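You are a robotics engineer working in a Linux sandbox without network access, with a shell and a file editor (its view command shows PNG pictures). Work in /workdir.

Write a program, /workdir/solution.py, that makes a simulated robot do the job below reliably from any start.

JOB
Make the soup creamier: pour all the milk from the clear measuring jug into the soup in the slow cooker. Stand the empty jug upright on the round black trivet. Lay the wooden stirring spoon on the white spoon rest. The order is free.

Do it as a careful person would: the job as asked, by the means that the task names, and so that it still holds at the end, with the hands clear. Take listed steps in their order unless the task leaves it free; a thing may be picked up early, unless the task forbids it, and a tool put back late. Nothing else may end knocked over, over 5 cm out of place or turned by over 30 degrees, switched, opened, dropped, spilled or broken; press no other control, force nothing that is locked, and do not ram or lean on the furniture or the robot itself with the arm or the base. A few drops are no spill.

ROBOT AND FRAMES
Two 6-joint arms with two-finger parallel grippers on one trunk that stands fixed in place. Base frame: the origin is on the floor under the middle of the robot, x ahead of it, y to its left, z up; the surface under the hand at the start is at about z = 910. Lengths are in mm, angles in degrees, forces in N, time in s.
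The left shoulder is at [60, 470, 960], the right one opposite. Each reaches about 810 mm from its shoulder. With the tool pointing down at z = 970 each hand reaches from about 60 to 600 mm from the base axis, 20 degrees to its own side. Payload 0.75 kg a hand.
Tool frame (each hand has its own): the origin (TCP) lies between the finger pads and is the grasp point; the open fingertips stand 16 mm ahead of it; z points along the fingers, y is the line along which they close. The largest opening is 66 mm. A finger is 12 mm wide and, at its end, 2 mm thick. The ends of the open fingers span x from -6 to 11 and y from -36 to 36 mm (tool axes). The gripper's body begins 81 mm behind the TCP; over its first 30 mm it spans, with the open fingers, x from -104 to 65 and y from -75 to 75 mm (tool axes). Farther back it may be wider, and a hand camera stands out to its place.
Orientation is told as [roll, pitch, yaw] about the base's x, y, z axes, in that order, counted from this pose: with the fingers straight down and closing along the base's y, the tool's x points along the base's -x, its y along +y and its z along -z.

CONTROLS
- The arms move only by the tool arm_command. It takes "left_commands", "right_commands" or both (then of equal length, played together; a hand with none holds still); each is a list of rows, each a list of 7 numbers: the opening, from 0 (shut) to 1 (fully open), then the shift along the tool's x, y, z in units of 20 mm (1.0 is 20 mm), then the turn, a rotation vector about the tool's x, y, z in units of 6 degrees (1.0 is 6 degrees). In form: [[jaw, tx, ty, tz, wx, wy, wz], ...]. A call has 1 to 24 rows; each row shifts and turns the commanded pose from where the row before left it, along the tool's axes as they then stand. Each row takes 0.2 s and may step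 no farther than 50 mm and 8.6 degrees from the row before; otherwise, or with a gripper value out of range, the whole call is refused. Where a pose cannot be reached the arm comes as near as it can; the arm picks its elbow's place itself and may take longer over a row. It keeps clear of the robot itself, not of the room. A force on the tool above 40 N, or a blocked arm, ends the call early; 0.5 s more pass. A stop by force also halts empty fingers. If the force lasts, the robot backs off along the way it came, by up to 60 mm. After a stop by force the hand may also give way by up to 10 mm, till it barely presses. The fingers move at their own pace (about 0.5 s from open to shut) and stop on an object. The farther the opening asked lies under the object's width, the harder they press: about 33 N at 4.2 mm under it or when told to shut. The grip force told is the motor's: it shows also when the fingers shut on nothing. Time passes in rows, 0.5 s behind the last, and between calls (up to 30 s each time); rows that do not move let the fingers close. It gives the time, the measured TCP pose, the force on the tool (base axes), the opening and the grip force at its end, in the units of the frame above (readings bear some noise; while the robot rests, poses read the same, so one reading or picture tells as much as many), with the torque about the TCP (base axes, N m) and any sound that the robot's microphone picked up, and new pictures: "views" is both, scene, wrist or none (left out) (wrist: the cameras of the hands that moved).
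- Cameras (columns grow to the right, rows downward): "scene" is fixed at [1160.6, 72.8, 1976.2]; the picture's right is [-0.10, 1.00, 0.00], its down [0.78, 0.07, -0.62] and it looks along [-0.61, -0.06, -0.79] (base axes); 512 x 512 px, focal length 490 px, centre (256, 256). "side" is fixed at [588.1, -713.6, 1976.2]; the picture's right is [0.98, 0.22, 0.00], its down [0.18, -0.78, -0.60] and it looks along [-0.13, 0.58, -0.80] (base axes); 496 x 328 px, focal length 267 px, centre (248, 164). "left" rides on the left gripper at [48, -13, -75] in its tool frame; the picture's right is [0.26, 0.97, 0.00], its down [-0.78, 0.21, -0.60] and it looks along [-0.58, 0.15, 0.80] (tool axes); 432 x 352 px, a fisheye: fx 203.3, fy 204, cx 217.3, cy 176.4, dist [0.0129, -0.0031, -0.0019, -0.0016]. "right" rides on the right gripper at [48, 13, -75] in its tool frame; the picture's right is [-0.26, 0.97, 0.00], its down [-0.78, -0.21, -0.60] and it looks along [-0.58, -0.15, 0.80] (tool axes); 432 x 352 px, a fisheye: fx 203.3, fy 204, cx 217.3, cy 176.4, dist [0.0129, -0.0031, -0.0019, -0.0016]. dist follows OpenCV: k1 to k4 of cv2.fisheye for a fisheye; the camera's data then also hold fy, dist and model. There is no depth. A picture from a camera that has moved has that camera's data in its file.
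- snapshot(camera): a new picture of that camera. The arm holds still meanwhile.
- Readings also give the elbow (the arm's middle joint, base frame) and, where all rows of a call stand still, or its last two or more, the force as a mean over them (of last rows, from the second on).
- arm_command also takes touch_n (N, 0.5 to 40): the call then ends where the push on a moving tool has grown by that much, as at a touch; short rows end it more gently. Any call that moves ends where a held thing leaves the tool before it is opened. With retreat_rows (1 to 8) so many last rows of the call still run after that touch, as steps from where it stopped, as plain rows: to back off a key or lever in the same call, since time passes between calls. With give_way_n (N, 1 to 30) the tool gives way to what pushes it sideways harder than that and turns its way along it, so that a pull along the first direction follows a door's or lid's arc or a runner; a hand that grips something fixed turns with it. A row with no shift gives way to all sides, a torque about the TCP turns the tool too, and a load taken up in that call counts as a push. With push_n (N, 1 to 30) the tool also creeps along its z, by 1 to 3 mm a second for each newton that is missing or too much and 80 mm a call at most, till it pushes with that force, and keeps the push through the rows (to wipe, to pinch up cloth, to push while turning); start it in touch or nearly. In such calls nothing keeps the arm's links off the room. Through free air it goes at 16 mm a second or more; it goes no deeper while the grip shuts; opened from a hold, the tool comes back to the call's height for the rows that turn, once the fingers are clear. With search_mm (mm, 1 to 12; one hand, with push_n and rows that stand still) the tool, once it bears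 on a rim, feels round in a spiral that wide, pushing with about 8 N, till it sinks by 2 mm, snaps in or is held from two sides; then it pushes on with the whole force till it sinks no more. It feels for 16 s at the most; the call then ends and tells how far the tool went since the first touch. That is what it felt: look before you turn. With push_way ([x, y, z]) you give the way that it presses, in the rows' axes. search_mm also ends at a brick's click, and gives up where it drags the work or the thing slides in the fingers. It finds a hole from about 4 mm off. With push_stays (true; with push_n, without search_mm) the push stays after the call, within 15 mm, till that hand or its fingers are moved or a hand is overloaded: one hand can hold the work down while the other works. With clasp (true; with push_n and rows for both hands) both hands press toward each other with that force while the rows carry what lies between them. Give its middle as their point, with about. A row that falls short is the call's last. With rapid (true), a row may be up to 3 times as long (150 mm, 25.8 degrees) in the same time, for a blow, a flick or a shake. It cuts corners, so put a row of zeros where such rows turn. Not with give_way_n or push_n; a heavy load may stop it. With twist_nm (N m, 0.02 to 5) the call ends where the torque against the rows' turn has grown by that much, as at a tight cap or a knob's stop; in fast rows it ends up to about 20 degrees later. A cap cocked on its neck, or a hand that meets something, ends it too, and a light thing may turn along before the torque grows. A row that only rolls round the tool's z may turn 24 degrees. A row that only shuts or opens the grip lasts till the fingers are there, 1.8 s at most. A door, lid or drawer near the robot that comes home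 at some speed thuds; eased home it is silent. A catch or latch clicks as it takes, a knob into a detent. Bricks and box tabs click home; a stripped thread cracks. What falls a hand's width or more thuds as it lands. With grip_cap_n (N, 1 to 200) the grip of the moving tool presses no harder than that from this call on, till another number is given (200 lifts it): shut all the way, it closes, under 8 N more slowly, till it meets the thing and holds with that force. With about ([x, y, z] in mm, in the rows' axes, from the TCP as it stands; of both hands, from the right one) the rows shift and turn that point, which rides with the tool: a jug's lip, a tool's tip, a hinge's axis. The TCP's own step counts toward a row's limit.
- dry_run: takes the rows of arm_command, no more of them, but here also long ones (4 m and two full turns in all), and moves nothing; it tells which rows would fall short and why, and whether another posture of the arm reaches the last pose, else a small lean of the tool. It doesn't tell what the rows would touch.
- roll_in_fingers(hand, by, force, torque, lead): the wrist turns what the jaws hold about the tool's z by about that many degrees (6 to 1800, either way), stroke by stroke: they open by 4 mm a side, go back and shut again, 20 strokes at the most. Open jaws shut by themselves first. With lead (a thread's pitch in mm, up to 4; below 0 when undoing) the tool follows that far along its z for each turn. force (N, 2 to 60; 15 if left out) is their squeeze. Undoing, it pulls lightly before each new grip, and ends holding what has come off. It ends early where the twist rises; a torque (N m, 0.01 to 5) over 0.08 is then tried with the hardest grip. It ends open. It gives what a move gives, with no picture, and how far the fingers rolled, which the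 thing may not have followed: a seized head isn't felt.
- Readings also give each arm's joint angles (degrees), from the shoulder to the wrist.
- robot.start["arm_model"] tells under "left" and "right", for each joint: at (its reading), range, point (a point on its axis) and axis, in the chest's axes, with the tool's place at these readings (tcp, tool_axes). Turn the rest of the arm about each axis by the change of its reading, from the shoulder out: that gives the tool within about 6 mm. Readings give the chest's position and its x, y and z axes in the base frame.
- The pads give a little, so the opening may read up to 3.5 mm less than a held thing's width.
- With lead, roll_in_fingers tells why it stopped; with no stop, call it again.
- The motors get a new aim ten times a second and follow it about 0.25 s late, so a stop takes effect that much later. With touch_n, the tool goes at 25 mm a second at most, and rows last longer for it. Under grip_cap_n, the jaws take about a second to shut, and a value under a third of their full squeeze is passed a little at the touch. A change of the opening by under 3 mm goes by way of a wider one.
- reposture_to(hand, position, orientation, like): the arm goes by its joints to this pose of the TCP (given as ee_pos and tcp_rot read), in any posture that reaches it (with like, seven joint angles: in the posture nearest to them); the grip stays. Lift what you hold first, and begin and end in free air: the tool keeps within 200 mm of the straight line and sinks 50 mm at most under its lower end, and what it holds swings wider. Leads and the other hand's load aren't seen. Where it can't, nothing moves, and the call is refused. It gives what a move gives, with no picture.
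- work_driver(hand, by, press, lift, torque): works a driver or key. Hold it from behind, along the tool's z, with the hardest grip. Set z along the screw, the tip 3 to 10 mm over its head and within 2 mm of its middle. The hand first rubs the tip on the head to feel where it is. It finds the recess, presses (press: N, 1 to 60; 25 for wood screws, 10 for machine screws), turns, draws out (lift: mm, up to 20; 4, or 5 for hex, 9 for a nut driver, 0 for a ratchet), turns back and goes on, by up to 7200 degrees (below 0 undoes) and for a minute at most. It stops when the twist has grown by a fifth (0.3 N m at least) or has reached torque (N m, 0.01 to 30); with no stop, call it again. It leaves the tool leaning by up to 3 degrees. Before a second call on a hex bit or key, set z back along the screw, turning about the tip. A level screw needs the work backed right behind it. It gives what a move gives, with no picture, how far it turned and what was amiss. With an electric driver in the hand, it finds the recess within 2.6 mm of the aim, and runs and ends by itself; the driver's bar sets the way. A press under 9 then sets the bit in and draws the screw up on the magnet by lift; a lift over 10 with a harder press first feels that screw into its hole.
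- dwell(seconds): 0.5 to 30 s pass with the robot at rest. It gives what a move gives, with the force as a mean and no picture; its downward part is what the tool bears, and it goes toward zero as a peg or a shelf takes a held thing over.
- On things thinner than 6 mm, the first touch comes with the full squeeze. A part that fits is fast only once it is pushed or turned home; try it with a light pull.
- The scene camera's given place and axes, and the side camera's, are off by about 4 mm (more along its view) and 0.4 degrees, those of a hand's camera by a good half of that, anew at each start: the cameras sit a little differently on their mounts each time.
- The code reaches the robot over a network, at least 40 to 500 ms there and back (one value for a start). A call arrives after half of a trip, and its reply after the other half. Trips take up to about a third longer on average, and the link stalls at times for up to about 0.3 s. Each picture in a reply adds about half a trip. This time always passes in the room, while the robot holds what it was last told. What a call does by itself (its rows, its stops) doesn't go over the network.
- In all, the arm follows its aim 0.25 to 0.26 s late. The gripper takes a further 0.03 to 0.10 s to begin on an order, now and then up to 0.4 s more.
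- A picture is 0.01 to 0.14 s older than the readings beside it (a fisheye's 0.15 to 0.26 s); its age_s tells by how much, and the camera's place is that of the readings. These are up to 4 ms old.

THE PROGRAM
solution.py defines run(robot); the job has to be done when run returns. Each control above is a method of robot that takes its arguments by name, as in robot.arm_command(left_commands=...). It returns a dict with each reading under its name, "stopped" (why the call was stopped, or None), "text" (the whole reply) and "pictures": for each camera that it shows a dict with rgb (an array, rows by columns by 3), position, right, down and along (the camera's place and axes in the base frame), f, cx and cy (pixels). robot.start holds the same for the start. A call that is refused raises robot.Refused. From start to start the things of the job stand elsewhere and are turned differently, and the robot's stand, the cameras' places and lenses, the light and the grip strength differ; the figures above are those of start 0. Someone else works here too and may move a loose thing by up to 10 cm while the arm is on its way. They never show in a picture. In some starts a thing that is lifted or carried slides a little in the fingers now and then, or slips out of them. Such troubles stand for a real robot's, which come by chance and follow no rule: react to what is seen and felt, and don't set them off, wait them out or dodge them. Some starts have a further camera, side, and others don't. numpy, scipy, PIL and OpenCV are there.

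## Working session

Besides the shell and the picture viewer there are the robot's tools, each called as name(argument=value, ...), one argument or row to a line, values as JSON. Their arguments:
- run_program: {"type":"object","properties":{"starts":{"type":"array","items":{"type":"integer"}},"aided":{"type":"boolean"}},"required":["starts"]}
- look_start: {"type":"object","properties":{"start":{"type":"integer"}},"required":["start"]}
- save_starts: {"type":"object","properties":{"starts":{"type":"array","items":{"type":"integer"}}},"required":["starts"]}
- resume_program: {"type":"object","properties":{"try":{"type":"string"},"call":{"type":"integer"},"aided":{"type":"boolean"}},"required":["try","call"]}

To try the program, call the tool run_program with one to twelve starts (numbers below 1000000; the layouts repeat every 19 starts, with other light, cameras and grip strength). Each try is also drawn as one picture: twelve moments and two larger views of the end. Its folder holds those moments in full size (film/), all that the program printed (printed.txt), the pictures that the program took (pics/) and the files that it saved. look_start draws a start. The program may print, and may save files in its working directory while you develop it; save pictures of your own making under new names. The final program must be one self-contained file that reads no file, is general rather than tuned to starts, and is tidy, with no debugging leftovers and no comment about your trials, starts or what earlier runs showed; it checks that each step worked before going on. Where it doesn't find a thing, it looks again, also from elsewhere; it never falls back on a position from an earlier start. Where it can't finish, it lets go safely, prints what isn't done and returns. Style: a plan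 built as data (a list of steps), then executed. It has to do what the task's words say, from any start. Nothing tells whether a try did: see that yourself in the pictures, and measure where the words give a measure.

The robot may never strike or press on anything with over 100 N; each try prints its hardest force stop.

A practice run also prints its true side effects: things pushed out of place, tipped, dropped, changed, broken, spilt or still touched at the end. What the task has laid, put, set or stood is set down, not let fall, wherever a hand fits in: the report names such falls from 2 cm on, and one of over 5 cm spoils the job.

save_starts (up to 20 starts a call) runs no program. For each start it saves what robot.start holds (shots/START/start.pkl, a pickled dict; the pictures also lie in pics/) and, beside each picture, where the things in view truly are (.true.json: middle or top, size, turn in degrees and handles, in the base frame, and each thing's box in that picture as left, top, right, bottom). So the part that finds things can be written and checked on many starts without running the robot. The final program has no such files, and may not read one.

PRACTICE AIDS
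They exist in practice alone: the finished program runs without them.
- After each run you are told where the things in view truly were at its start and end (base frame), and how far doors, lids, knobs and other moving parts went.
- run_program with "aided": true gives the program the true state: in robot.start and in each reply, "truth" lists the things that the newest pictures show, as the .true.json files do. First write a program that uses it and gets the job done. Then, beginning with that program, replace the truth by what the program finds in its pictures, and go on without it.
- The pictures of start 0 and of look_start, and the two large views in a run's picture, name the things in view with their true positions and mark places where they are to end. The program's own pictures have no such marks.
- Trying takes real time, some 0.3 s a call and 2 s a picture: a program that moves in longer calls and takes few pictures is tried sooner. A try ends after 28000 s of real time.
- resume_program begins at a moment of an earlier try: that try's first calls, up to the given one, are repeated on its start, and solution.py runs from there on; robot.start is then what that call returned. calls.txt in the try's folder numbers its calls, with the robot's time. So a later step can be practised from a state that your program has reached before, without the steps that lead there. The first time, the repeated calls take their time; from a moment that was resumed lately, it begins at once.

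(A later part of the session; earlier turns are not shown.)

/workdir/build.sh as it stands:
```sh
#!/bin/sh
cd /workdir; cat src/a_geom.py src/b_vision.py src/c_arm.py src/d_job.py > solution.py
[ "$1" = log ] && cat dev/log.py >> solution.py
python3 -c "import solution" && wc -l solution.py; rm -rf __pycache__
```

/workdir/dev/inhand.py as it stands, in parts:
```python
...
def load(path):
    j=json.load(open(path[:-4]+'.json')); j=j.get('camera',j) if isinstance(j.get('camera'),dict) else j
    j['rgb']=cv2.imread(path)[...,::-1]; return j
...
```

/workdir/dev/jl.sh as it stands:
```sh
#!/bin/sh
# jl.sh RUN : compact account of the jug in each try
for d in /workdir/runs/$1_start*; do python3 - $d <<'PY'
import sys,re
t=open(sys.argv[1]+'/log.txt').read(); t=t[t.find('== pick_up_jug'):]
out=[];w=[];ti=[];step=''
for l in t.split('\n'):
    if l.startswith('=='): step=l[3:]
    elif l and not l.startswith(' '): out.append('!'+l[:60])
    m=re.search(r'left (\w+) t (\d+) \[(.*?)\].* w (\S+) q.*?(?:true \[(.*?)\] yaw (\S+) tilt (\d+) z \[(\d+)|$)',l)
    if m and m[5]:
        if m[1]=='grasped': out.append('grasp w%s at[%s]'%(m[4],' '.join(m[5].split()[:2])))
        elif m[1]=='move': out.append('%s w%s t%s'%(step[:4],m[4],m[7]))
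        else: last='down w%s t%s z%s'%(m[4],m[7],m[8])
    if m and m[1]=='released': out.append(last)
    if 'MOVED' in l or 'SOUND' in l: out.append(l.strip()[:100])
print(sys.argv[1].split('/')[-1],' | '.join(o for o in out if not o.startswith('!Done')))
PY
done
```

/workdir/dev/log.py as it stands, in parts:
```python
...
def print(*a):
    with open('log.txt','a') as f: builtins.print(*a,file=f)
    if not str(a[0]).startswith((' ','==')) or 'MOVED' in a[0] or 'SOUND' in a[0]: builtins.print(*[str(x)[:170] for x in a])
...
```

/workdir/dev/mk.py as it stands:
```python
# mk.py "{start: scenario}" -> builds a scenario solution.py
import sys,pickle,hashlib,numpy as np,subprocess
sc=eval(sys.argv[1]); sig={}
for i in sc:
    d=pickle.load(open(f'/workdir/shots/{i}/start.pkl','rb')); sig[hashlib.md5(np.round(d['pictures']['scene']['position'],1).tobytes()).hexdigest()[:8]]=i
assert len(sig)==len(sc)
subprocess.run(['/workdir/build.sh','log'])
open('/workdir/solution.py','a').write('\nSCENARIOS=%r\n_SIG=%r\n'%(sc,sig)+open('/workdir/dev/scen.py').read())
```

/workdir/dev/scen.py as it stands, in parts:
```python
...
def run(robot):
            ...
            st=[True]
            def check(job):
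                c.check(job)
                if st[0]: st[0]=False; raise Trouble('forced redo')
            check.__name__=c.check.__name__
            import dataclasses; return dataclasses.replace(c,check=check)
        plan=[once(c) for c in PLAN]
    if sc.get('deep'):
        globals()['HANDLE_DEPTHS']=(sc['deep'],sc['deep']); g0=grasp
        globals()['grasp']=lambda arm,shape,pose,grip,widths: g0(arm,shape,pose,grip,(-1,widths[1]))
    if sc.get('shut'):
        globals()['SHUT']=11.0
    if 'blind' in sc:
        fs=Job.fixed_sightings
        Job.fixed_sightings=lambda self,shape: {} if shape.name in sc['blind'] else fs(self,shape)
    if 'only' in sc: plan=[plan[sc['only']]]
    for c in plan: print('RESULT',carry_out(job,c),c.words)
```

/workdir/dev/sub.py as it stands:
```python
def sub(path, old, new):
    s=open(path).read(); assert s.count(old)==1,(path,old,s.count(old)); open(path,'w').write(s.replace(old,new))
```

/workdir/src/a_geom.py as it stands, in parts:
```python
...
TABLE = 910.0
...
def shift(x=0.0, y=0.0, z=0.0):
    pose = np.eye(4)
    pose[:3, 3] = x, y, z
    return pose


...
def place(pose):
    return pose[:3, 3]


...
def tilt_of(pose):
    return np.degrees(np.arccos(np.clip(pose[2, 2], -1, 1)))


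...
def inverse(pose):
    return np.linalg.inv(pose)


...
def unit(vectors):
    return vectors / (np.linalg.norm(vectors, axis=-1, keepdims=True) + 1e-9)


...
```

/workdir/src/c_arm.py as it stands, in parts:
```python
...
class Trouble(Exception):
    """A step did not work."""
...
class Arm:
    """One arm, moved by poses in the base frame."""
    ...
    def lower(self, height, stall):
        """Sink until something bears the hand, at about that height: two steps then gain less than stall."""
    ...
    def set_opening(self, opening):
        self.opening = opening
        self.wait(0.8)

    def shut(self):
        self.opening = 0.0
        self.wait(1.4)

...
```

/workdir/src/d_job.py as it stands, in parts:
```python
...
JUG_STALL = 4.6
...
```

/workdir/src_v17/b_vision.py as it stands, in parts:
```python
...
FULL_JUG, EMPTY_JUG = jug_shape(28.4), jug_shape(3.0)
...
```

run_program(
  starts=[38,13,36,48,61,74],
  aided=true,
)

```text
start 38: the program ran to its end; ended at 153 s after 86 calls; force stops 0; side effects: none; picture: runs/051_start38/film.png
truly, at the start (base frame, mm): measuring jug middle [380.0, 165.0, 983.0], turned 90.0 degrees; stoneware crock middle [650.0, 250.0, 1055.0], turned 76.0 degrees; trivet middle [420.0, -80.0, 920.0], turned 90.0 degrees; wooden spoon middle [391.0, -369.0, 917.0], turned 104.0 degrees; spoon rest middle [526.0, -372.0, 925.0], turned 87.0 degrees; pepper shaker middle [360.0, -580.0, 954.0], turned 130.0 degrees; potato chunk middle [583.0, 311.0, 1093.0], turned 76.0 degrees; potato chunk middle [593.0, 349.0, 1072.0], turned 76.0 degrees; potato chunk middle [592.0, 311.0, 1072.0], turned 76.0 degrees; carrot piece middle [574.0, 273.0, 1093.0], turned 76.0 degrees; beef crumble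 middle [600.0, 313.0, 1094.0], turned 76.0 degrees; potato chunk middle [591.0, 311.0, 1040.0], turned 76.0 degrees; melting cheese piece middle [626.0, 348.0, 1097.0], turned 76.0 degrees; potato chunk middle [589.0, 275.0, 1072.0], turned 76.0 degrees; carrot piece middle [603.0, 285.0, 1094.0], turned 76.0 degrees; slow cooker cord middle [348.0, 345.0, 822.0]
truly, at the end (base frame, mm): measuring jug middle [428.0, -71.0, 1001.0], turned 67.0 degrees; stoneware crock middle [650.0, 250.0, 1055.0], turned 76.0 degrees; trivet middle [420.0, -81.0, 920.0], turned 90.0 degrees; wooden spoon middle [391.0, -369.0, 917.0], turned 104.0 degrees; spoon rest middle [526.0, -372.0, 925.0], turned 87.0 degrees; pepper shaker middle [360.0, -580.0, 954.0], turned 130.0 degrees; potato chunk middle [583.0, 311.0, 1093.0], turned 76.0 degrees; potato chunk middle [593.0, 349.0, 1072.0], turned 76.0 degrees; potato chunk middle [592.0, 311.0, 1072.0], turned 76.0 degrees; carrot piece middle [574.0, 273.0, 1093.0], turned 76.0 degrees; beef crumble middle [600.0, 313.0, 1094.0], turned 76.0 degrees; potato chunk middle [591.0, 311.0, 1040.0], turned 76.0 degrees; melting cheese piece middle [626.0, 348.0, 1097.0], turned 76.0 degrees; potato chunk middle [589.0, 275.0, 1072.0], turned 76.0 degrees; carrot piece middle [603.0, 285.0, 1094.0], turned 76.0 degrees; slow cooker cord middle [348.0, 345.0, 822.0]
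truly, parts that move: left lid clip turns from 90 (shut) to 16 (open) degrees: 16 at the start, 16 to 16 on the way, 16 at the end; right lid clip turns from 90 (shut) to 16 (open) degrees: 16 at the start, 16 to 16 on the way, 16 at the end
SCENARIO {'only': 1, 'deep': 40}
PREPARED true [380. 151. 983.] yaw 90.0 tilt 1 z [909.0, 1056.0] true [ 391. -369.  917.] yaw 104.0 tilt 2 z [910.0, 924.0]
   MOVED measuring jug [380.0, 163.0, 983.0] 90.0 -> [410.0, 161.0, 983.0] 83.0 t 31.8
RESULT True pour the milk into the soup and stand the jug on the trivet

start 13: the program ran to its end; ended at 141 s after 79 calls; force stops 0; side effects: none; picture: runs/051_start13/film.png
truly, at the start (base frame, mm): measuring jug middle [342.0, 181.0, 983.0], turned -93.0 degrees; stoneware crock middle [600.0, 300.0, 1055.0], turned 76.0 degrees; trivet middle [370.0, -30.0, 920.0], turned 90.0 degrees; wooden spoon middle [349.0, -300.0, 917.0], turned 90.0 degrees; spoon rest middle [468.0, -280.0, 925.0], turned 90.0 degrees; pepper shaker middle [310.0, -530.0, 954.0], turned 130.0 degrees; carrot piece middle [540.0, 401.0, 1094.0], turned 76.0 degrees; potato chunk middle [533.0, 361.0, 1093.0], turned 76.0 degrees; potato chunk middle [543.0, 399.0, 1072.0], turned 76.0 degrees; carrot piece middle [524.0, 323.0, 1093.0], turned 76.0 degrees; potato chunk middle [542.0, 361.0, 1072.0], turned 76.0 degrees; beef crumble middle [550.0, 363.0, 1094.0], turned 76.0 degrees; melting cheese piece middle [576.0, 398.0, 1097.0], turned 76.0 degrees; potato chunk middle [539.0, 325.0, 1072.0], turned 76.0 degrees; carrot piece middle [553.0, 335.0, 1094.0], turned 76.0 degrees; potato chunk middle [547.0, 313.0, 1094.0], turned 76.0 degrees
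truly, at the end (base frame, mm): measuring jug middle [361.0, -29.0, 1001.0], turned -175.0 degrees; stoneware crock middle [600.0, 300.0, 1055.0], turned 76.0 degrees; trivet middle [371.0, -30.0, 920.0], turned 89.0 degrees; wooden spoon middle [349.0, -300.0, 917.0], turned 90.0 degrees; spoon rest middle [468.0, -280.0, 925.0], turned 90.0 degrees; pepper shaker middle [310.0, -530.0, 954.0], turned 130.0 degrees; carrot piece middle [540.0, 401.0, 1094.0], turned 76.0 degrees; potato chunk middle [533.0, 361.0, 1093.0], turned 76.0 degrees; potato chunk middle [543.0, 399.0, 1072.0], turned 76.0 degrees; carrot piece middle [524.0, 323.0, 1093.0], turned 76.0 degrees; potato chunk middle [542.0, 361.0, 1072.0], turned 76.0 degrees; beef crumble middle [550.0, 363.0, 1094.0], turned 76.0 degrees; melting cheese piece middle [576.0, 398.0, 1097.0], turned 76.0 degrees; potato chunk middle [539.0, 325.0, 1072.0], turned 76.0 degrees; carrot piece middle [553.0, 335.0, 1094.0], turned 76.0 degrees; potato chunk middle [547.0, 313.0, 1094.0], turned 76.0 degrees
truly, parts that move: left lid clip turns from 90 (shut) to 16 (open) degrees: 16 at the start, 16 to 16 on the way, 16 at the end
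SCENARIO {'only': 1, 'deep': 40}
PREPARED true [342.7 195.  983. ] yaw -93.0 tilt 1 z [910.0, 1057.0] true [ 349. -300.  917.] yaw 90.0 tilt 3 z [909.0, 925.0]
   MOVED measuring jug [342.0, 180.0, 983.0] -93.0 -> [368.0, 179.0, 983.0] -88.0 t 31.5
RESULT True pour the milk into the soup and stand the jug on the trivet

start 36: the program ran to its end; ended at 134 s after 80 calls; force stops 0; side effects: none; picture: runs/051_start36/film.png
truly, at the start (base frame, mm): measuring jug middle [380.0, 165.0, 983.0], turned 90.0 degrees; stoneware crock middle [650.0, 250.0, 1055.0], turned 76.0 degrees; trivet middle [420.0, -80.0, 920.0], turned 90.0 degrees; wooden spoon middle [341.0, -368.0, 916.0], turned -92.0 degrees; spoon rest middle [520.0, -344.0, 925.0], turned -78.0 degrees; pepper shaker middle [360.0, -580.0, 954.0], turned 130.0 degrees; carrot piece middle [590.0, 351.0, 1094.0], turned 76.0 degrees; potato chunk middle [583.0, 311.0, 1093.0], turned 76.0 degrees; potato chunk middle [593.0, 349.0, 1072.0], turned 76.0 degrees; potato chunk middle [592.0, 311.0, 1072.0], turned 76.0 degrees; carrot piece middle [574.0, 273.0, 1093.0], turned 76.0 degrees; beef chunk middle [597.0, 345.0, 1041.0], turned 76.0 degrees; beef crumble middle [600.0, 313.0, 1094.0], turned 76.0 degrees; potato chunk middle [591.0, 311.0, 1040.0], turned 76.0 degrees; melting cheese piece middle [626.0, 348.0, 1097.0], turned 76.0 degrees; potato chunk middle [589.0, 275.0, 1072.0], turned 76.0 degrees
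truly, at the end (base frame, mm): measuring jug middle [427.0, -74.0, 1001.0], turned 65.0 degrees; stoneware crock middle [650.0, 250.0, 1055.0], turned 76.0 degrees; trivet middle [420.0, -80.0, 920.0], turned 90.0 degrees; wooden spoon middle [341.0, -368.0, 916.0], turned -92.0 degrees; spoon rest middle [520.0, -344.0, 925.0], turned -78.0 degrees; pepper shaker middle [360.0, -580.0, 954.0], turned 130.0 degrees; carrot piece middle [590.0, 351.0, 1094.0], turned 76.0 degrees; potato chunk middle [583.0, 311.0, 1093.0], turned 76.0 degrees; potato chunk middle [593.0, 349.0, 1072.0], turned 76.0 degrees; potato chunk middle [592.0, 311.0, 1072.0], turned 76.0 degrees; carrot piece middle [574.0, 273.0, 1093.0], turned 76.0 degrees; beef chunk middle [597.0, 345.0, 1041.0], turned 76.0 degrees; beef crumble middle [600.0, 313.0, 1094.0], turned 76.0 degrees; potato chunk middle [591.0, 311.0, 1040.0], turned 76.0 degrees; melting cheese piece middle [626.0, 348.0, 1097.0], turned 76.0 degrees; potato chunk middle [589.0, 275.0, 1072.0], turned 76.0 degrees
truly, parts that move: left lid clip turns from 90 (shut) to 16 (open) degrees: 16 at the start, 16 to 16 on the way, 16 at the end; right lid clip turns from 90 (shut) to 16 (open) degrees: 16 at the start, 16 to 16 on the way, 16 at the end
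SCENARIO {'only': 1, 'deep': 36}
PREPARED true [380. 151. 983.] yaw 90.0 tilt 1 z [909.0, 1056.0] true [ 341. -368.  916.] yaw -92.0 tilt 1 z [910.0, 922.0]
   MOVED measuring jug [380.0, 165.0, 983.0] 90.0 -> [406.0, 165.0, 983.0] 86.0 t 27.9
RESULT True pour the milk into the soup and stand the jug on the trivet

start 48: the program ran to its end; ended at 163 s after 89 calls; force stops 0; side effects: none; picture: runs/051_start48/film.png
truly, at the start (base frame, mm): measuring jug middle [336.0, 176.0, 983.0], turned -95.0 degrees; stoneware crock middle [600.0, 300.0, 1055.0], turned 76.0 degrees; trivet middle [370.0, -30.0, 920.0], turned 90.0 degrees; wooden spoon middle [349.0, -300.0, 917.0], turned 90.0 degrees; spoon rest middle [459.0, -333.0, 925.0], turned 85.0 degrees; pepper shaker middle [310.0, -530.0, 954.0], turned 130.0 degrees; potato chunk middle [533.0, 361.0, 1093.0], turned 76.0 degrees; potato chunk middle [543.0, 399.0, 1072.0], turned 76.0 degrees; carrot piece middle [524.0, 323.0, 1093.0], turned 76.0 degrees; potato chunk middle [542.0, 361.0, 1072.0], turned 76.0 degrees; beef crumble middle [550.0, 363.0, 1094.0], turned 76.0 degrees; beef chunk middle [547.0, 395.0, 1041.0], turned 76.0 degrees; potato chunk middle [541.0, 361.0, 1040.0], turned 76.0 degrees; melting cheese piece middle [576.0, 398.0, 1097.0], turned 76.0 degrees; carrot piece middle [553.0, 335.0, 1094.0], turned 76.0 degrees; potato chunk middle [539.0, 325.0, 1072.0], turned 76.0 degrees
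truly, at the end (base frame, mm): measuring jug middle [353.0, -43.0, 1001.0], turned 179.0 degrees; stoneware crock middle [600.0, 300.0, 1055.0], turned 76.0 degrees; trivet middle [370.0, -30.0, 920.0], turned 90.0 degrees; wooden spoon middle [349.0, -300.0, 917.0], turned 90.0 degrees; spoon rest middle [459.0, -333.0, 925.0], turned 85.0 degrees; pepper shaker middle [310.0, -530.0, 954.0], turned 130.0 degrees; potato chunk middle [533.0, 361.0, 1093.0], turned 76.0 degrees; potato chunk middle [543.0, 399.0, 1072.0], turned 76.0 degrees; carrot piece middle [524.0, 323.0, 1093.0], turned 76.0 degrees; potato chunk middle [542.0, 361.0, 1072.0], turned 76.0 degrees; beef crumble middle [550.0, 363.0, 1094.0], turned 76.0 degrees; beef chunk middle [547.0, 395.0, 1041.0], turned 76.0 degrees; potato chunk middle [541.0, 361.0, 1040.0], turned 76.0 degrees; melting cheese piece middle [576.0, 398.0, 1097.0], turned 76.0 degrees; carrot piece middle [553.0, 335.0, 1094.0], turned 76.0 degrees; potato chunk middle [539.0, 325.0, 1072.0], turned 76.0 degrees
truly, parts that move: left lid clip turns from 90 (shut) to 16 (open) degrees: 16 at the start, 16 to 16 on the way, 16 at the end
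SCENARIO {'only': 1}
PREPARED true [337.2 189.9 983. ] yaw -95.0 tilt 1 z [910.0, 1057.0] true [ 349. -300.  917.] yaw 90.0 tilt 3 z [909.0, 925.0]
RESULT True pour the milk into the soup and stand the jug on the trivet

start 61: the program ran to its end; ended at 248 s after 152 calls; force stops 0; side effects: none; picture: runs/051_start61/film.png
truly, at the start (base frame, mm): measuring jug middle [369.0, 124.0, 983.0], turned -98.0 degrees; stoneware crock middle [650.0, 250.0, 1055.0], turned 76.0 degrees; trivet middle [420.0, -80.0, 920.0], turned 90.0 degrees; wooden spoon middle [399.0, -350.0, 917.0], turned 90.0 degrees; spoon rest middle [507.0, -350.0, 925.0], turned -94.0 degrees; pepper shaker middle [360.0, -580.0, 954.0], turned 130.0 degrees; carrot piece middle [590.0, 351.0, 1094.0], turned 76.0 degrees; potato chunk middle [583.0, 311.0, 1093.0], turned 76.0 degrees; potato chunk middle [593.0, 349.0, 1072.0], turned 76.0 degrees; potato chunk middle [592.0, 311.0, 1072.0], turned 76.0 degrees; carrot piece middle [574.0, 273.0, 1093.0], turned 76.0 degrees; beef crumble middle [600.0, 313.0, 1094.0], turned 76.0 degrees; potato chunk middle [591.0, 311.0, 1040.0], turned 76.0 degrees; melting cheese piece middle [626.0, 348.0, 1097.0], turned 76.0 degrees; potato chunk middle [589.0, 275.0, 1072.0], turned 76.0 degrees; carrot piece middle [603.0, 285.0, 1094.0], turned 76.0 degrees
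truly, at the end (base frame, mm): measuring jug middle [406.0, -88.0, 1001.0], turned -179.0 degrees; stoneware crock middle [650.0, 250.0, 1055.0], turned 76.0 degrees; trivet middle [421.0, -80.0, 920.0], turned 90.0 degrees; wooden spoon middle [399.0, -350.0, 917.0], turned 90.0 degrees; spoon rest middle [507.0, -350.0, 925.0], turned -94.0 degrees; pepper shaker middle [360.0, -580.0, 954.0], turned 130.0 degrees; carrot piece middle [590.0, 351.0, 1094.0], turned 76.0 degrees; potato chunk middle [583.0, 311.0, 1093.0], turned 76.0 degrees; potato chunk middle [593.0, 349.0, 1072.0], turned 76.0 degrees; potato chunk middle [592.0, 311.0, 1072.0], turned 76.0 degrees; carrot piece middle [574.0, 273.0, 1093.0], turned 76.0 degrees; beef crumble middle [600.0, 313.0, 1094.0], turned 76.0 degrees; potato chunk middle [591.0, 311.0, 1040.0], turned 76.0 degrees; melting cheese piece middle [626.0, 348.0, 1097.0], turned 76.0 degrees; potato chunk middle [589.0, 275.0, 1072.0], turned 76.0 degrees; carrot piece middle [603.0, 285.0, 1094.0], turned 76.0 degrees
truly, parts that move: left lid clip turns from 90 (shut) to 16 (open) degrees: 16 at the start, 16 to 16 on the way, 16 at the end
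SCENARIO {'only': 1, 'redo': 1}
PREPARED true [370.9 137.9 983. ] yaw -98.0 tilt 1 z [909.0, 1057.0] true [ 399. -350.  917.] yaw 90.0 tilt 3 z [909.0, 925.0]
check jug: forced redo
RESULT True pour the milk into the soup and stand the jug on the trivet

start 74: the program ran to its end; ended at 248 s after 154 calls; force stops 0; side effects: none; picture: runs/051_start74/film.png
truly, at the start (base frame, mm): measuring jug middle [380.0, 165.0, 983.0], turned 90.0 degrees; stoneware crock middle [650.0, 250.0, 1055.0], turned 76.0 degrees; trivet middle [420.0, -80.0, 920.0], turned 90.0 degrees; wooden spoon middle [341.0, -368.0, 916.0], turned -92.0 degrees; spoon rest middle [520.0, -344.0, 925.0], turned -78.0 degrees; pepper shaker middle [360.0, -580.0, 954.0], turned 130.0 degrees; carrot piece middle [590.0, 351.0, 1094.0], turned 76.0 degrees; potato chunk middle [583.0, 311.0, 1093.0], turned 76.0 degrees; potato chunk middle [593.0, 349.0, 1072.0], turned 76.0 degrees; potato chunk middle [592.0, 311.0, 1072.0], turned 76.0 degrees; carrot piece middle [574.0, 273.0, 1093.0], turned 76.0 degrees; beef crumble middle [600.0, 313.0, 1094.0], turned 76.0 degrees; potato chunk middle [591.0, 311.0, 1040.0], turned 76.0 degrees; melting cheese piece middle [626.0, 348.0, 1097.0], turned 76.0 degrees; potato chunk middle [589.0, 275.0, 1072.0], turned 76.0 degrees; carrot piece middle [603.0, 285.0, 1094.0], turned 76.0 degrees
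truly, at the end (base frame, mm): measuring jug middle [425.0, -73.0, 1001.0], turned 62.0 degrees; stoneware crock middle [650.0, 250.0, 1055.0], turned 76.0 degrees; trivet middle [420.0, -81.0, 920.0], turned 90.0 degrees; wooden spoon middle [341.0, -368.0, 916.0], turned -92.0 degrees; spoon rest middle [520.0, -344.0, 925.0], turned -78.0 degrees; pepper shaker middle [360.0, -580.0, 954.0], turned 130.0 degrees; carrot piece middle [590.0, 351.0, 1094.0], turned 76.0 degrees; potato chunk middle [583.0, 311.0, 1093.0], turned 76.0 degrees; potato chunk middle [593.0, 349.0, 1072.0], turned 76.0 degrees; potato chunk middle [592.0, 311.0, 1072.0], turned 76.0 degrees; carrot piece middle [574.0, 273.0, 1093.0], turned 76.0 degrees; beef crumble middle [600.0, 313.0, 1094.0], turned 76.0 degrees; potato chunk middle [591.0, 311.0, 1040.0], turned 76.0 degrees; melting cheese piece middle [626.0, 348.0, 1097.0], turned 76.0 degrees; potato chunk middle [589.0, 275.0, 1072.0], turned 76.0 degrees; slow cooker cord middle [348.0, 345.0, 822.0]
truly, parts that move: left lid clip turns from 90 (shut) to 16 (open) degrees: 16 at the start, 16 to 16 on the way, 16 at the end; right lid clip turns from 90 (shut) to 16 (open) degrees: 16 at the start, 16 to 16 on the way, 16 at the end
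SCENARIO {'only': 1, 'redo': 1}
PREPARED true [380. 151. 983.] yaw 90.0 tilt 1 z [909.0, 1056.0] true [ 341. -368.  916.] yaw -92.0 tilt 1 z [910.0, 922.0]
check jug: forced redo
RESULT True pour the milk into the soup and stand the jug on the trivet
```

```bash
cd /workdir; dev/jl.sh 051
```

```text
051_start13 MOVED measuring jug [342.0, 180.0, 983.0] -93.0 -> [368.0, 179.0, 983.0] -88.0 t 31.5 | grasp w6.6 at[372.8 189.] | lift w6.0 t4 | lift w5.2 t8 | pour w4.0 t8 | pour w4.0 t66 | pour w4.1 t111 | pour w4.1 t111 | righ w4.1 t8 | stan w4.1 t7 | stan w4.1 t0 | down w4.0 t2 z926 | !RESULT True pour the milk into the soup and stand the jug on
051_start36 MOVED measuring jug [380.0, 165.0, 983.0] 90.0 -> [406.0, 165.0, 983.0] 86.0 t 27.9 | grasp w8.8 at[409. 153.] | lift w8.9 t8 | lift w8.2 t12 | pour w6.5 t8 | pour w5.7 t64 | pour w4.8 t106 | pour w4.8 t106 | righ w4.8 t6 | stan w3.9 t9 | stan w3.9 t5 | down w3.8 t2 z927 | !RESULT True pour the milk into the soup and stand the jug on
051_start38 MOVED measuring jug [380.0, 163.0, 983.0] 90.0 -> [410.0, 161.0, 983.0] 83.0 t 31.8 | grasp w9.7 at[412.5 149.1] | lift w9.7 t5 | lift w9.6 t9 | pour w9.6 t9 | pour w9.6 t64 | pour w9.0 t104 | pour w9.0 t104 | righ w9.1 t5 | stan w9.1 t6 | stan w9.1 t1 | down w9.1 t3 z926 | !RESULT True pour the milk into the soup and stand the jug on
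051_start48 grasp w5.8 at[338. 191.] | lift w5.7 t3 | lift w5.7 t6 | pour w5.7 t3 | pour w4.7 t56 | pour w4.5 t100 | pour w4.6 t100 | righ w4.5 t5 | stan w3.6 t9 | stan w3.6 t4 | down w3.6 t3 z926 | !RESULT True pour the milk into the soup and stand the jug on
051_start61 grasp w4.5 at[371.9 136.9] | lift w4.5 t2 | lift w4.5 t3 | pour w4.4 t5 | pour w4.4 t62 | pour w4.2 t106 | pour w4.2 t106 | righ w4.2 t8 | stan w3.9 t8 | stan w3.9 t2 | down w3.9 t1 z927 | !check jug: forced redo | grasp w5.4 at[419. -87.] | lift w5.4 t4 | lift w5.4 t7 | stan w5.4 t3 | stan w5.4 t1 | down w5.2 t1 z927 | !RESULT True pour the milk into the soup and stand the jug on
051_start74 grasp w6.6 at[381. 150.] | lift w6.8 t4 | lift w6.8 t7 | pour w6.8 t7 | pour w6.8 t64 | pour w5.9 t107 | pour w5.9 t107 | righ w5.0 t5 | stan w5.0 t5 | stan w5.0 t2 | down w5.0 t1 z928 | !check jug: forced redo | grasp w8.3 at[419.4 -80.4] | lift w8.2 t4 | lift w6.2 t8 | stan w6.2 t6 | stan w6.2 t1 | down w6.2 t3 z926 | !RESULT True pour the milk into the soup and stand the jug on
```

```bash
cd /workdir; sed -i "s/globals()\['HANDLE_DEPTHS'\]=(sc\['deep'\],sc\['deep'\]);/globals()['HANDLE_DEPTHS']=tuple(range(10,sc['deep'],6)); globals()['CAGED']=0.5;/" dev/scen.py; python3 dev/mk.py "{48:dict(only=1,deep=50),61:dict(only=1,deep=50),74:dict(only=1,deep=55)}"
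```

```text
1247 solution.py
```

run_program(
  starts=[48,61,74],
  aided=true,
)

```text
start 48: the program ran to its end; ended at 191 s after 102 calls; force stops 0; side effects: none; picture: runs/052_start48/film.png
truly, at the start (base frame, mm): measuring jug middle [336.0, 176.0, 983.0], turned -95.0 degrees; stoneware crock middle [600.0, 300.0, 1055.0], turned 76.0 degrees; trivet middle [370.0, -30.0, 920.0], turned 90.0 degrees; wooden spoon middle [349.0, -300.0, 917.0], turned 90.0 degrees; spoon rest middle [459.0, -333.0, 925.0], turned 85.0 degrees; pepper shaker middle [310.0, -530.0, 954.0], turned 130.0 degrees; potato chunk middle [533.0, 361.0, 1093.0], turned 76.0 degrees; potato chunk middle [543.0, 399.0, 1072.0], turned 76.0 degrees; carrot piece middle [524.0, 323.0, 1093.0], turned 76.0 degrees; potato chunk middle [542.0, 361.0, 1072.0], turned 76.0 degrees; beef crumble middle [550.0, 363.0, 1094.0], turned 76.0 degrees; beef chunk middle [547.0, 395.0, 1041.0], turned 76.0 degrees; potato chunk middle [541.0, 361.0, 1040.0], turned 76.0 degrees; melting cheese piece middle [576.0, 398.0, 1097.0], turned 76.0 degrees; carrot piece middle [553.0, 335.0, 1094.0], turned 76.0 degrees; potato chunk middle [539.0, 325.0, 1072.0], turned 76.0 degrees
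truly, at the end (base frame, mm): measuring jug middle [349.0, -35.0, 1001.0], turned 175.0 degrees; stoneware crock middle [600.0, 300.0, 1055.0], turned 76.0 degrees; trivet middle [370.0, -30.0, 920.0], turned 90.0 degrees; wooden spoon middle [349.0, -300.0, 917.0], turned 90.0 degrees; spoon rest middle [459.0, -333.0, 925.0], turned 85.0 degrees; pepper shaker middle [310.0, -530.0, 954.0], turned 130.0 degrees; potato chunk middle [533.0, 361.0, 1093.0], turned 76.0 degrees; potato chunk middle [543.0, 399.0, 1072.0], turned 76.0 degrees; carrot piece middle [524.0, 323.0, 1093.0], turned 76.0 degrees; potato chunk middle [542.0, 361.0, 1072.0], turned 76.0 degrees; beef crumble middle [550.0, 363.0, 1094.0], turned 76.0 degrees; beef chunk middle [547.0, 395.0, 1041.0], turned 76.0 degrees; potato chunk middle [541.0, 361.0, 1040.0], turned 76.0 degrees; melting cheese piece middle [576.0, 398.0, 1097.0], turned 76.0 degrees; carrot piece middle [553.0, 335.0, 1094.0], turned 76.0 degrees; potato chunk middle [539.0, 325.0, 1072.0], turned 76.0 degrees
truly, parts that move: left lid clip turns from 90 (shut) to 16 (open) degrees: 16 at the start, 16 to 16 on the way, 16 at the end
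SCENARIO {'only': 1, 'deep': 50}
PREPARED true [337.2 189.9 983. ] yaw -95.0 tilt 1 z [910.0, 1057.0] true [ 349. -300.  917.] yaw 90.0 tilt 3 z [909.0, 925.0]
RESULT True pour the milk into the soup and stand the jug on the trivet

start 61: the program ran to its end; ended at 180 s after 103 calls; force stops 0; side effects: none; picture: runs/052_start61/film.png
truly, at the start (base frame, mm): measuring jug middle [369.0, 124.0, 983.0], turned -98.0 degrees; stoneware crock middle [650.0, 250.0, 1055.0], turned 76.0 degrees; trivet middle [420.0, -80.0, 920.0], turned 90.0 degrees; wooden spoon middle [399.0, -350.0, 917.0], turned 90.0 degrees; spoon rest middle [507.0, -350.0, 925.0], turned -94.0 degrees; pepper shaker middle [360.0, -580.0, 954.0], turned 130.0 degrees; carrot piece middle [590.0, 351.0, 1094.0], turned 76.0 degrees; potato chunk middle [583.0, 311.0, 1093.0], turned 76.0 degrees; potato chunk middle [593.0, 349.0, 1072.0], turned 76.0 degrees; potato chunk middle [592.0, 311.0, 1072.0], turned 76.0 degrees; carrot piece middle [574.0, 273.0, 1093.0], turned 76.0 degrees; beef crumble middle [600.0, 313.0, 1094.0], turned 76.0 degrees; potato chunk middle [591.0, 311.0, 1040.0], turned 76.0 degrees; melting cheese piece middle [626.0, 348.0, 1097.0], turned 76.0 degrees; potato chunk middle [589.0, 275.0, 1072.0], turned 76.0 degrees; carrot piece middle [603.0, 285.0, 1094.0], turned 76.0 degrees
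truly, at the end (base frame, mm): measuring jug middle [405.0, -92.0, 1001.0], turned 178.0 degrees; stoneware crock middle [650.0, 250.0, 1055.0], turned 76.0 degrees; trivet middle [420.0, -80.0, 920.0], turned 90.0 degrees; wooden spoon middle [399.0, -350.0, 917.0], turned 90.0 degrees; spoon rest middle [507.0, -350.0, 925.0], turned -94.0 degrees; pepper shaker middle [360.0, -580.0, 954.0], turned 130.0 degrees; carrot piece middle [590.0, 351.0, 1094.0], turned 76.0 degrees; potato chunk middle [583.0, 311.0, 1093.0], turned 76.0 degrees; potato chunk middle [593.0, 349.0, 1072.0], turned 76.0 degrees; potato chunk middle [592.0, 311.0, 1072.0], turned 76.0 degrees; carrot piece middle [574.0, 273.0, 1093.0], turned 76.0 degrees; beef crumble middle [600.0, 313.0, 1094.0], turned 76.0 degrees; potato chunk middle [591.0, 311.0, 1040.0], turned 76.0 degrees; melting cheese piece middle [626.0, 348.0, 1097.0], turned 76.0 degrees; slow cooker cord middle [348.0, 345.0, 822.0]; potato chunk middle [589.0, 275.0, 1072.0], turned 76.0 degrees
truly, parts that move: left lid clip turns from 90 (shut) to 16 (open) degrees: 16 at the start, 16 to 16 on the way, 16 at the end
SCENARIO {'only': 1, 'deep': 50}
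PREPARED true [370.9 137.9 983. ] yaw -98.0 tilt 1 z [909.0, 1057.0] true [ 399. -350.  917.] yaw 90.0 tilt 3 z [909.0, 925.0]
RESULT True pour the milk into the soup and stand the jug on the trivet

start 74: the program ran to its end; ended at 186 s after 106 calls; force stops 0; side effects: none; picture: runs/052_start74/film.png
truly, at the start (base frame, mm): measuring jug middle [380.0, 165.0, 983.0], turned 90.0 degrees; stoneware crock middle [650.0, 250.0, 1055.0], turned 76.0 degrees; trivet middle [420.0, -80.0, 920.0], turned 90.0 degrees; wooden spoon middle [341.0, -368.0, 916.0], turned -92.0 degrees; spoon rest middle [520.0, -344.0, 925.0], turned -78.0 degrees; pepper shaker middle [360.0, -580.0, 954.0], turned 130.0 degrees; carrot piece middle [590.0, 351.0, 1094.0], turned 76.0 degrees; potato chunk middle [583.0, 311.0, 1093.0], turned 76.0 degrees; potato chunk middle [593.0, 349.0, 1072.0], turned 76.0 degrees; potato chunk middle [592.0, 311.0, 1072.0], turned 76.0 degrees; carrot piece middle [574.0, 273.0, 1093.0], turned 76.0 degrees; beef crumble middle [600.0, 313.0, 1094.0], turned 76.0 degrees; potato chunk middle [591.0, 311.0, 1040.0], turned 76.0 degrees; melting cheese piece middle [626.0, 348.0, 1097.0], turned 76.0 degrees; potato chunk middle [589.0, 275.0, 1072.0], turned 76.0 degrees; carrot piece middle [603.0, 285.0, 1094.0], turned 76.0 degrees
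truly, at the end (base frame, mm): measuring jug middle [425.0, -69.0, 1001.0], turned 62.0 degrees; stoneware crock middle [650.0, 250.0, 1055.0], turned 76.0 degrees; trivet middle [420.0, -80.0, 920.0], turned 90.0 degrees; wooden spoon middle [341.0, -368.0, 916.0], turned -92.0 degrees; spoon rest middle [520.0, -344.0, 925.0], turned -78.0 degrees; pepper shaker middle [360.0, -580.0, 954.0], turned 130.0 degrees; carrot piece middle [590.0, 351.0, 1094.0], turned 76.0 degrees; potato chunk middle [583.0, 311.0, 1093.0], turned 76.0 degrees; potato chunk middle [593.0, 349.0, 1072.0], turned 76.0 degrees; potato chunk middle [592.0, 311.0, 1072.0], turned 76.0 degrees; carrot piece middle [574.0, 273.0, 1093.0], turned 76.0 degrees; beef crumble middle [600.0, 313.0, 1094.0], turned 76.0 degrees; potato chunk middle [591.0, 311.0, 1040.0], turned 76.0 degrees; melting cheese piece middle [626.0, 348.0, 1097.0], turned 76.0 degrees; potato chunk middle [589.0, 275.0, 1072.0], turned 76.0 degrees; carrot piece middle [603.0, 285.0, 1094.0], turned 76.0 degrees
truly, parts that move: left lid clip turns from 90 (shut) to 16 (open) degrees: 16 at the start, 16 to 16 on the way, 16 at the end; right lid clip turns from 90 (shut) to 16 (open) degrees: 16 at the start, 16 to 16 on the way, 16 at the end
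SCENARIO {'only': 1, 'deep': 55}
PREPARED true [380. 151. 983.] yaw 90.0 tilt 1 z [909.0, 1056.0] true [ 341. -368.  916.] yaw -92.0 tilt 1 z [910.0, 922.0]
RESULT True pour the milk into the soup and stand the jug on the trivet
```

```bash
cd /workdir; dev/jl.sh 052; for s in 48 61 74; do sed -n '/== pick_up_jug/,/== lift_jug/p' runs/052_start$s/log.txt | grep "left move" | sed -E 's/err \[[^]]*\]//; s/q \[[^]]*\]//; s/F \[[^]]*\]//' | cut -c1-100 | tail -8; echo; done
```

```text
052_start48 grasp w6.9 at[370.2 192.] | lift w6.1 t2 | lift w6.1 t6 | pour w6.1 t3 | pour w5.0 t58 | pour w3.3 t101 | pour w3.3 t101 | righ w3.3 t6 | stan w3.0 t8 | stan w3.0 t1 | down w3.0 t1 z927 | !RESULT True pour the milk into the soup and stand the jug on
052_start61 grasp w6.1 at[405. 131.] | lift w5.9 t4 | lift w5.9 t4 | pour w5.9 t7 | pour w5.9 t65 | pour w4.5 t106 | pour w4.5 t106 | righ w3.8 t7 | stan w3.8 t5 | stan w3.8 t3 | down w3.8 t2 z926 | !RESULT True pour the milk into the soup and stand the jug on
052_start74 grasp w6.4 at[420. 152.] | lift w6.0 t6 | lift w5.6 t7 | pour w5.6 t6 | pour w5.6 t65 | pour w5.6 t108 | pour w5.6 t108 | righ w5.6 t6 | stan w4.9 t5 | stan w4.7 t0 | down w4.5 t2 z927 | !RESULT True pour the milk into the soup and stand the jug on
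   left move t 19 [ 238.9  126.5 1024. ]   tw 0.01 gf 0.1 w 66.0    
   left move t 40 [ 360.2  127.6 1002.8]   tw 0.21 gf 32.9 w 5.6    
   left move t 49 [ 365.7  127.9 1000.6]   tw 0.07 gf 33.2 w 5.4    
   left move t 55 [372.2 129.3 998.6]   tw -0.02 gf 32.9 w 4.4    
   left move t 60 [376.6 129.9 998.3]   tw 0.07 gf 32.7 w 5.2    
   left move t 67 [383.6 129.7 996.9]   tw 0.14 gf 33.4 w 5.7    
   left move t 72 [388.1 130.4 993.8]   tw 0.10 gf 32.8 w 5.7    
   left move t 78 [395.  129.4 991.3]   tw 0.11 gf 33.5 w 6.9    

   left move t 21 [ 260.7   44.3 1041.8]   tw -0.01 gf 0.0 w 66.2    
   left move t 37 [ 360.7   34.7 1008.4]   tw -0.04 gf 32.7 w 5.5    
   left move t 42 [ 367.8   33.7 1008.1]   tw 0.20 gf 33.1 w 5.7    
   left move t 48 [ 372.6   33.3 1006.3]   tw 0.11 gf 32.9 w 5.7    
   left move t 53 [ 378.7   33.1 1003.7]   tw 0.16 gf 32.9 w 6.0    
   left move t 59 [ 384.7   30.6 1001.5]   tw 0.10 gf 33.3 w 6.6    
   left move t 65 [ 389.6   31.2 1000.9]   tw 0.28 gf 33.0 w 5.4    
   left move t 71 [ 395.8   29.3 1000. ]   tw 0.22 gf 32.9 w 6.1    

   left move t 37 [ 386.5  245.2 1012.2]   tw 0.03 gf 25.6 w 6.1    
   left move t 43 [ 391.1  245.8 1009.9]   tw -0.08 gf 25.7 w 6.1    
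   left move t 50 [ 396.8  246.1 1006.5]   tw -0.04 gf 26.1 w 6.5    
   left move t 56 [ 402.6  245.8 1004.9]   tw 0.00 gf 26.4 w 6.1    
   left move t 62 [ 407.2  246.5 1005.2]   tw 0.01 gf 26.8 w 6.3    
   left move t 68 [ 413.4  247.  1002.6]   tw -0.01 gf 25.7 w 6.3    
   left move t 73 [ 418.9  246.8 1000. ]   tw -0.06 gf 26.4 w 6.3    
   left move t 79 [424.9 247.  997.8]   tw -0.12 gf 26.7 w 6.4    
```

```bash
cd /workdir; cat > /tmp/e6.py <<'EOF'
exec(open('dev/sub.py').read())
sub('dev/scen.py',"globals()['SHUT']=11.0","globals()['SHUT']=sc['shut']")
sub('dev/scen.py',"    if sc.get('shut'):","""    if sc.get('lose'):
        mv=Arm.move; st=[True]
        def move(self,*t,**k):
            mv(self,*t,**k)
            if st[0] and self.side=='left' and self.load and job.jug is EMPTY_JUG and place(self.aim)[2]<TABLE+19+45+107+15:
                st[0]=False; load,aim=self.load,self.aim
                self.lower(place(self.pose)[2]-40,JUG_STALL); self.load=None; self.set_opening(20)
                self.move(shift(*unit(self.aim[:3,2]*(1,1,0))*-55)@self.aim,mm=6); self.shut()
                self.move(shift(z=place(aim)[2]-place(self.aim)[2])@self.aim); self.load=load; print('EMULATED LOSS',self.width)
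        Arm.move=move
    if sc.get('halt'):
        pl=Arm.play; st2=[True]
        def play(self,poses):
            if st2[0] and self.side=='left' and self.load and tilt_of(poses[-1]@inverse(self.load.grip))>100:
                st2[0]=False; pl(self,poses[:len(poses)*sc['halt']//100]); self.aim=self.pose; raise Trouble('emulated stop')
            pl(self,poses)
        Arm.play=play
    if sc.get('shut'):""")
EOF
python3 /tmp/e6.py; python3 dev/mk.py "{48:dict(only=1,shut=4.2),61:dict(only=1,shut=11),74:dict(only=1,lose=1),53:dict(only=1,lose=1,noside=1),39:dict(only=1,halt=45)}"
```

```text
1247 solution.py
```

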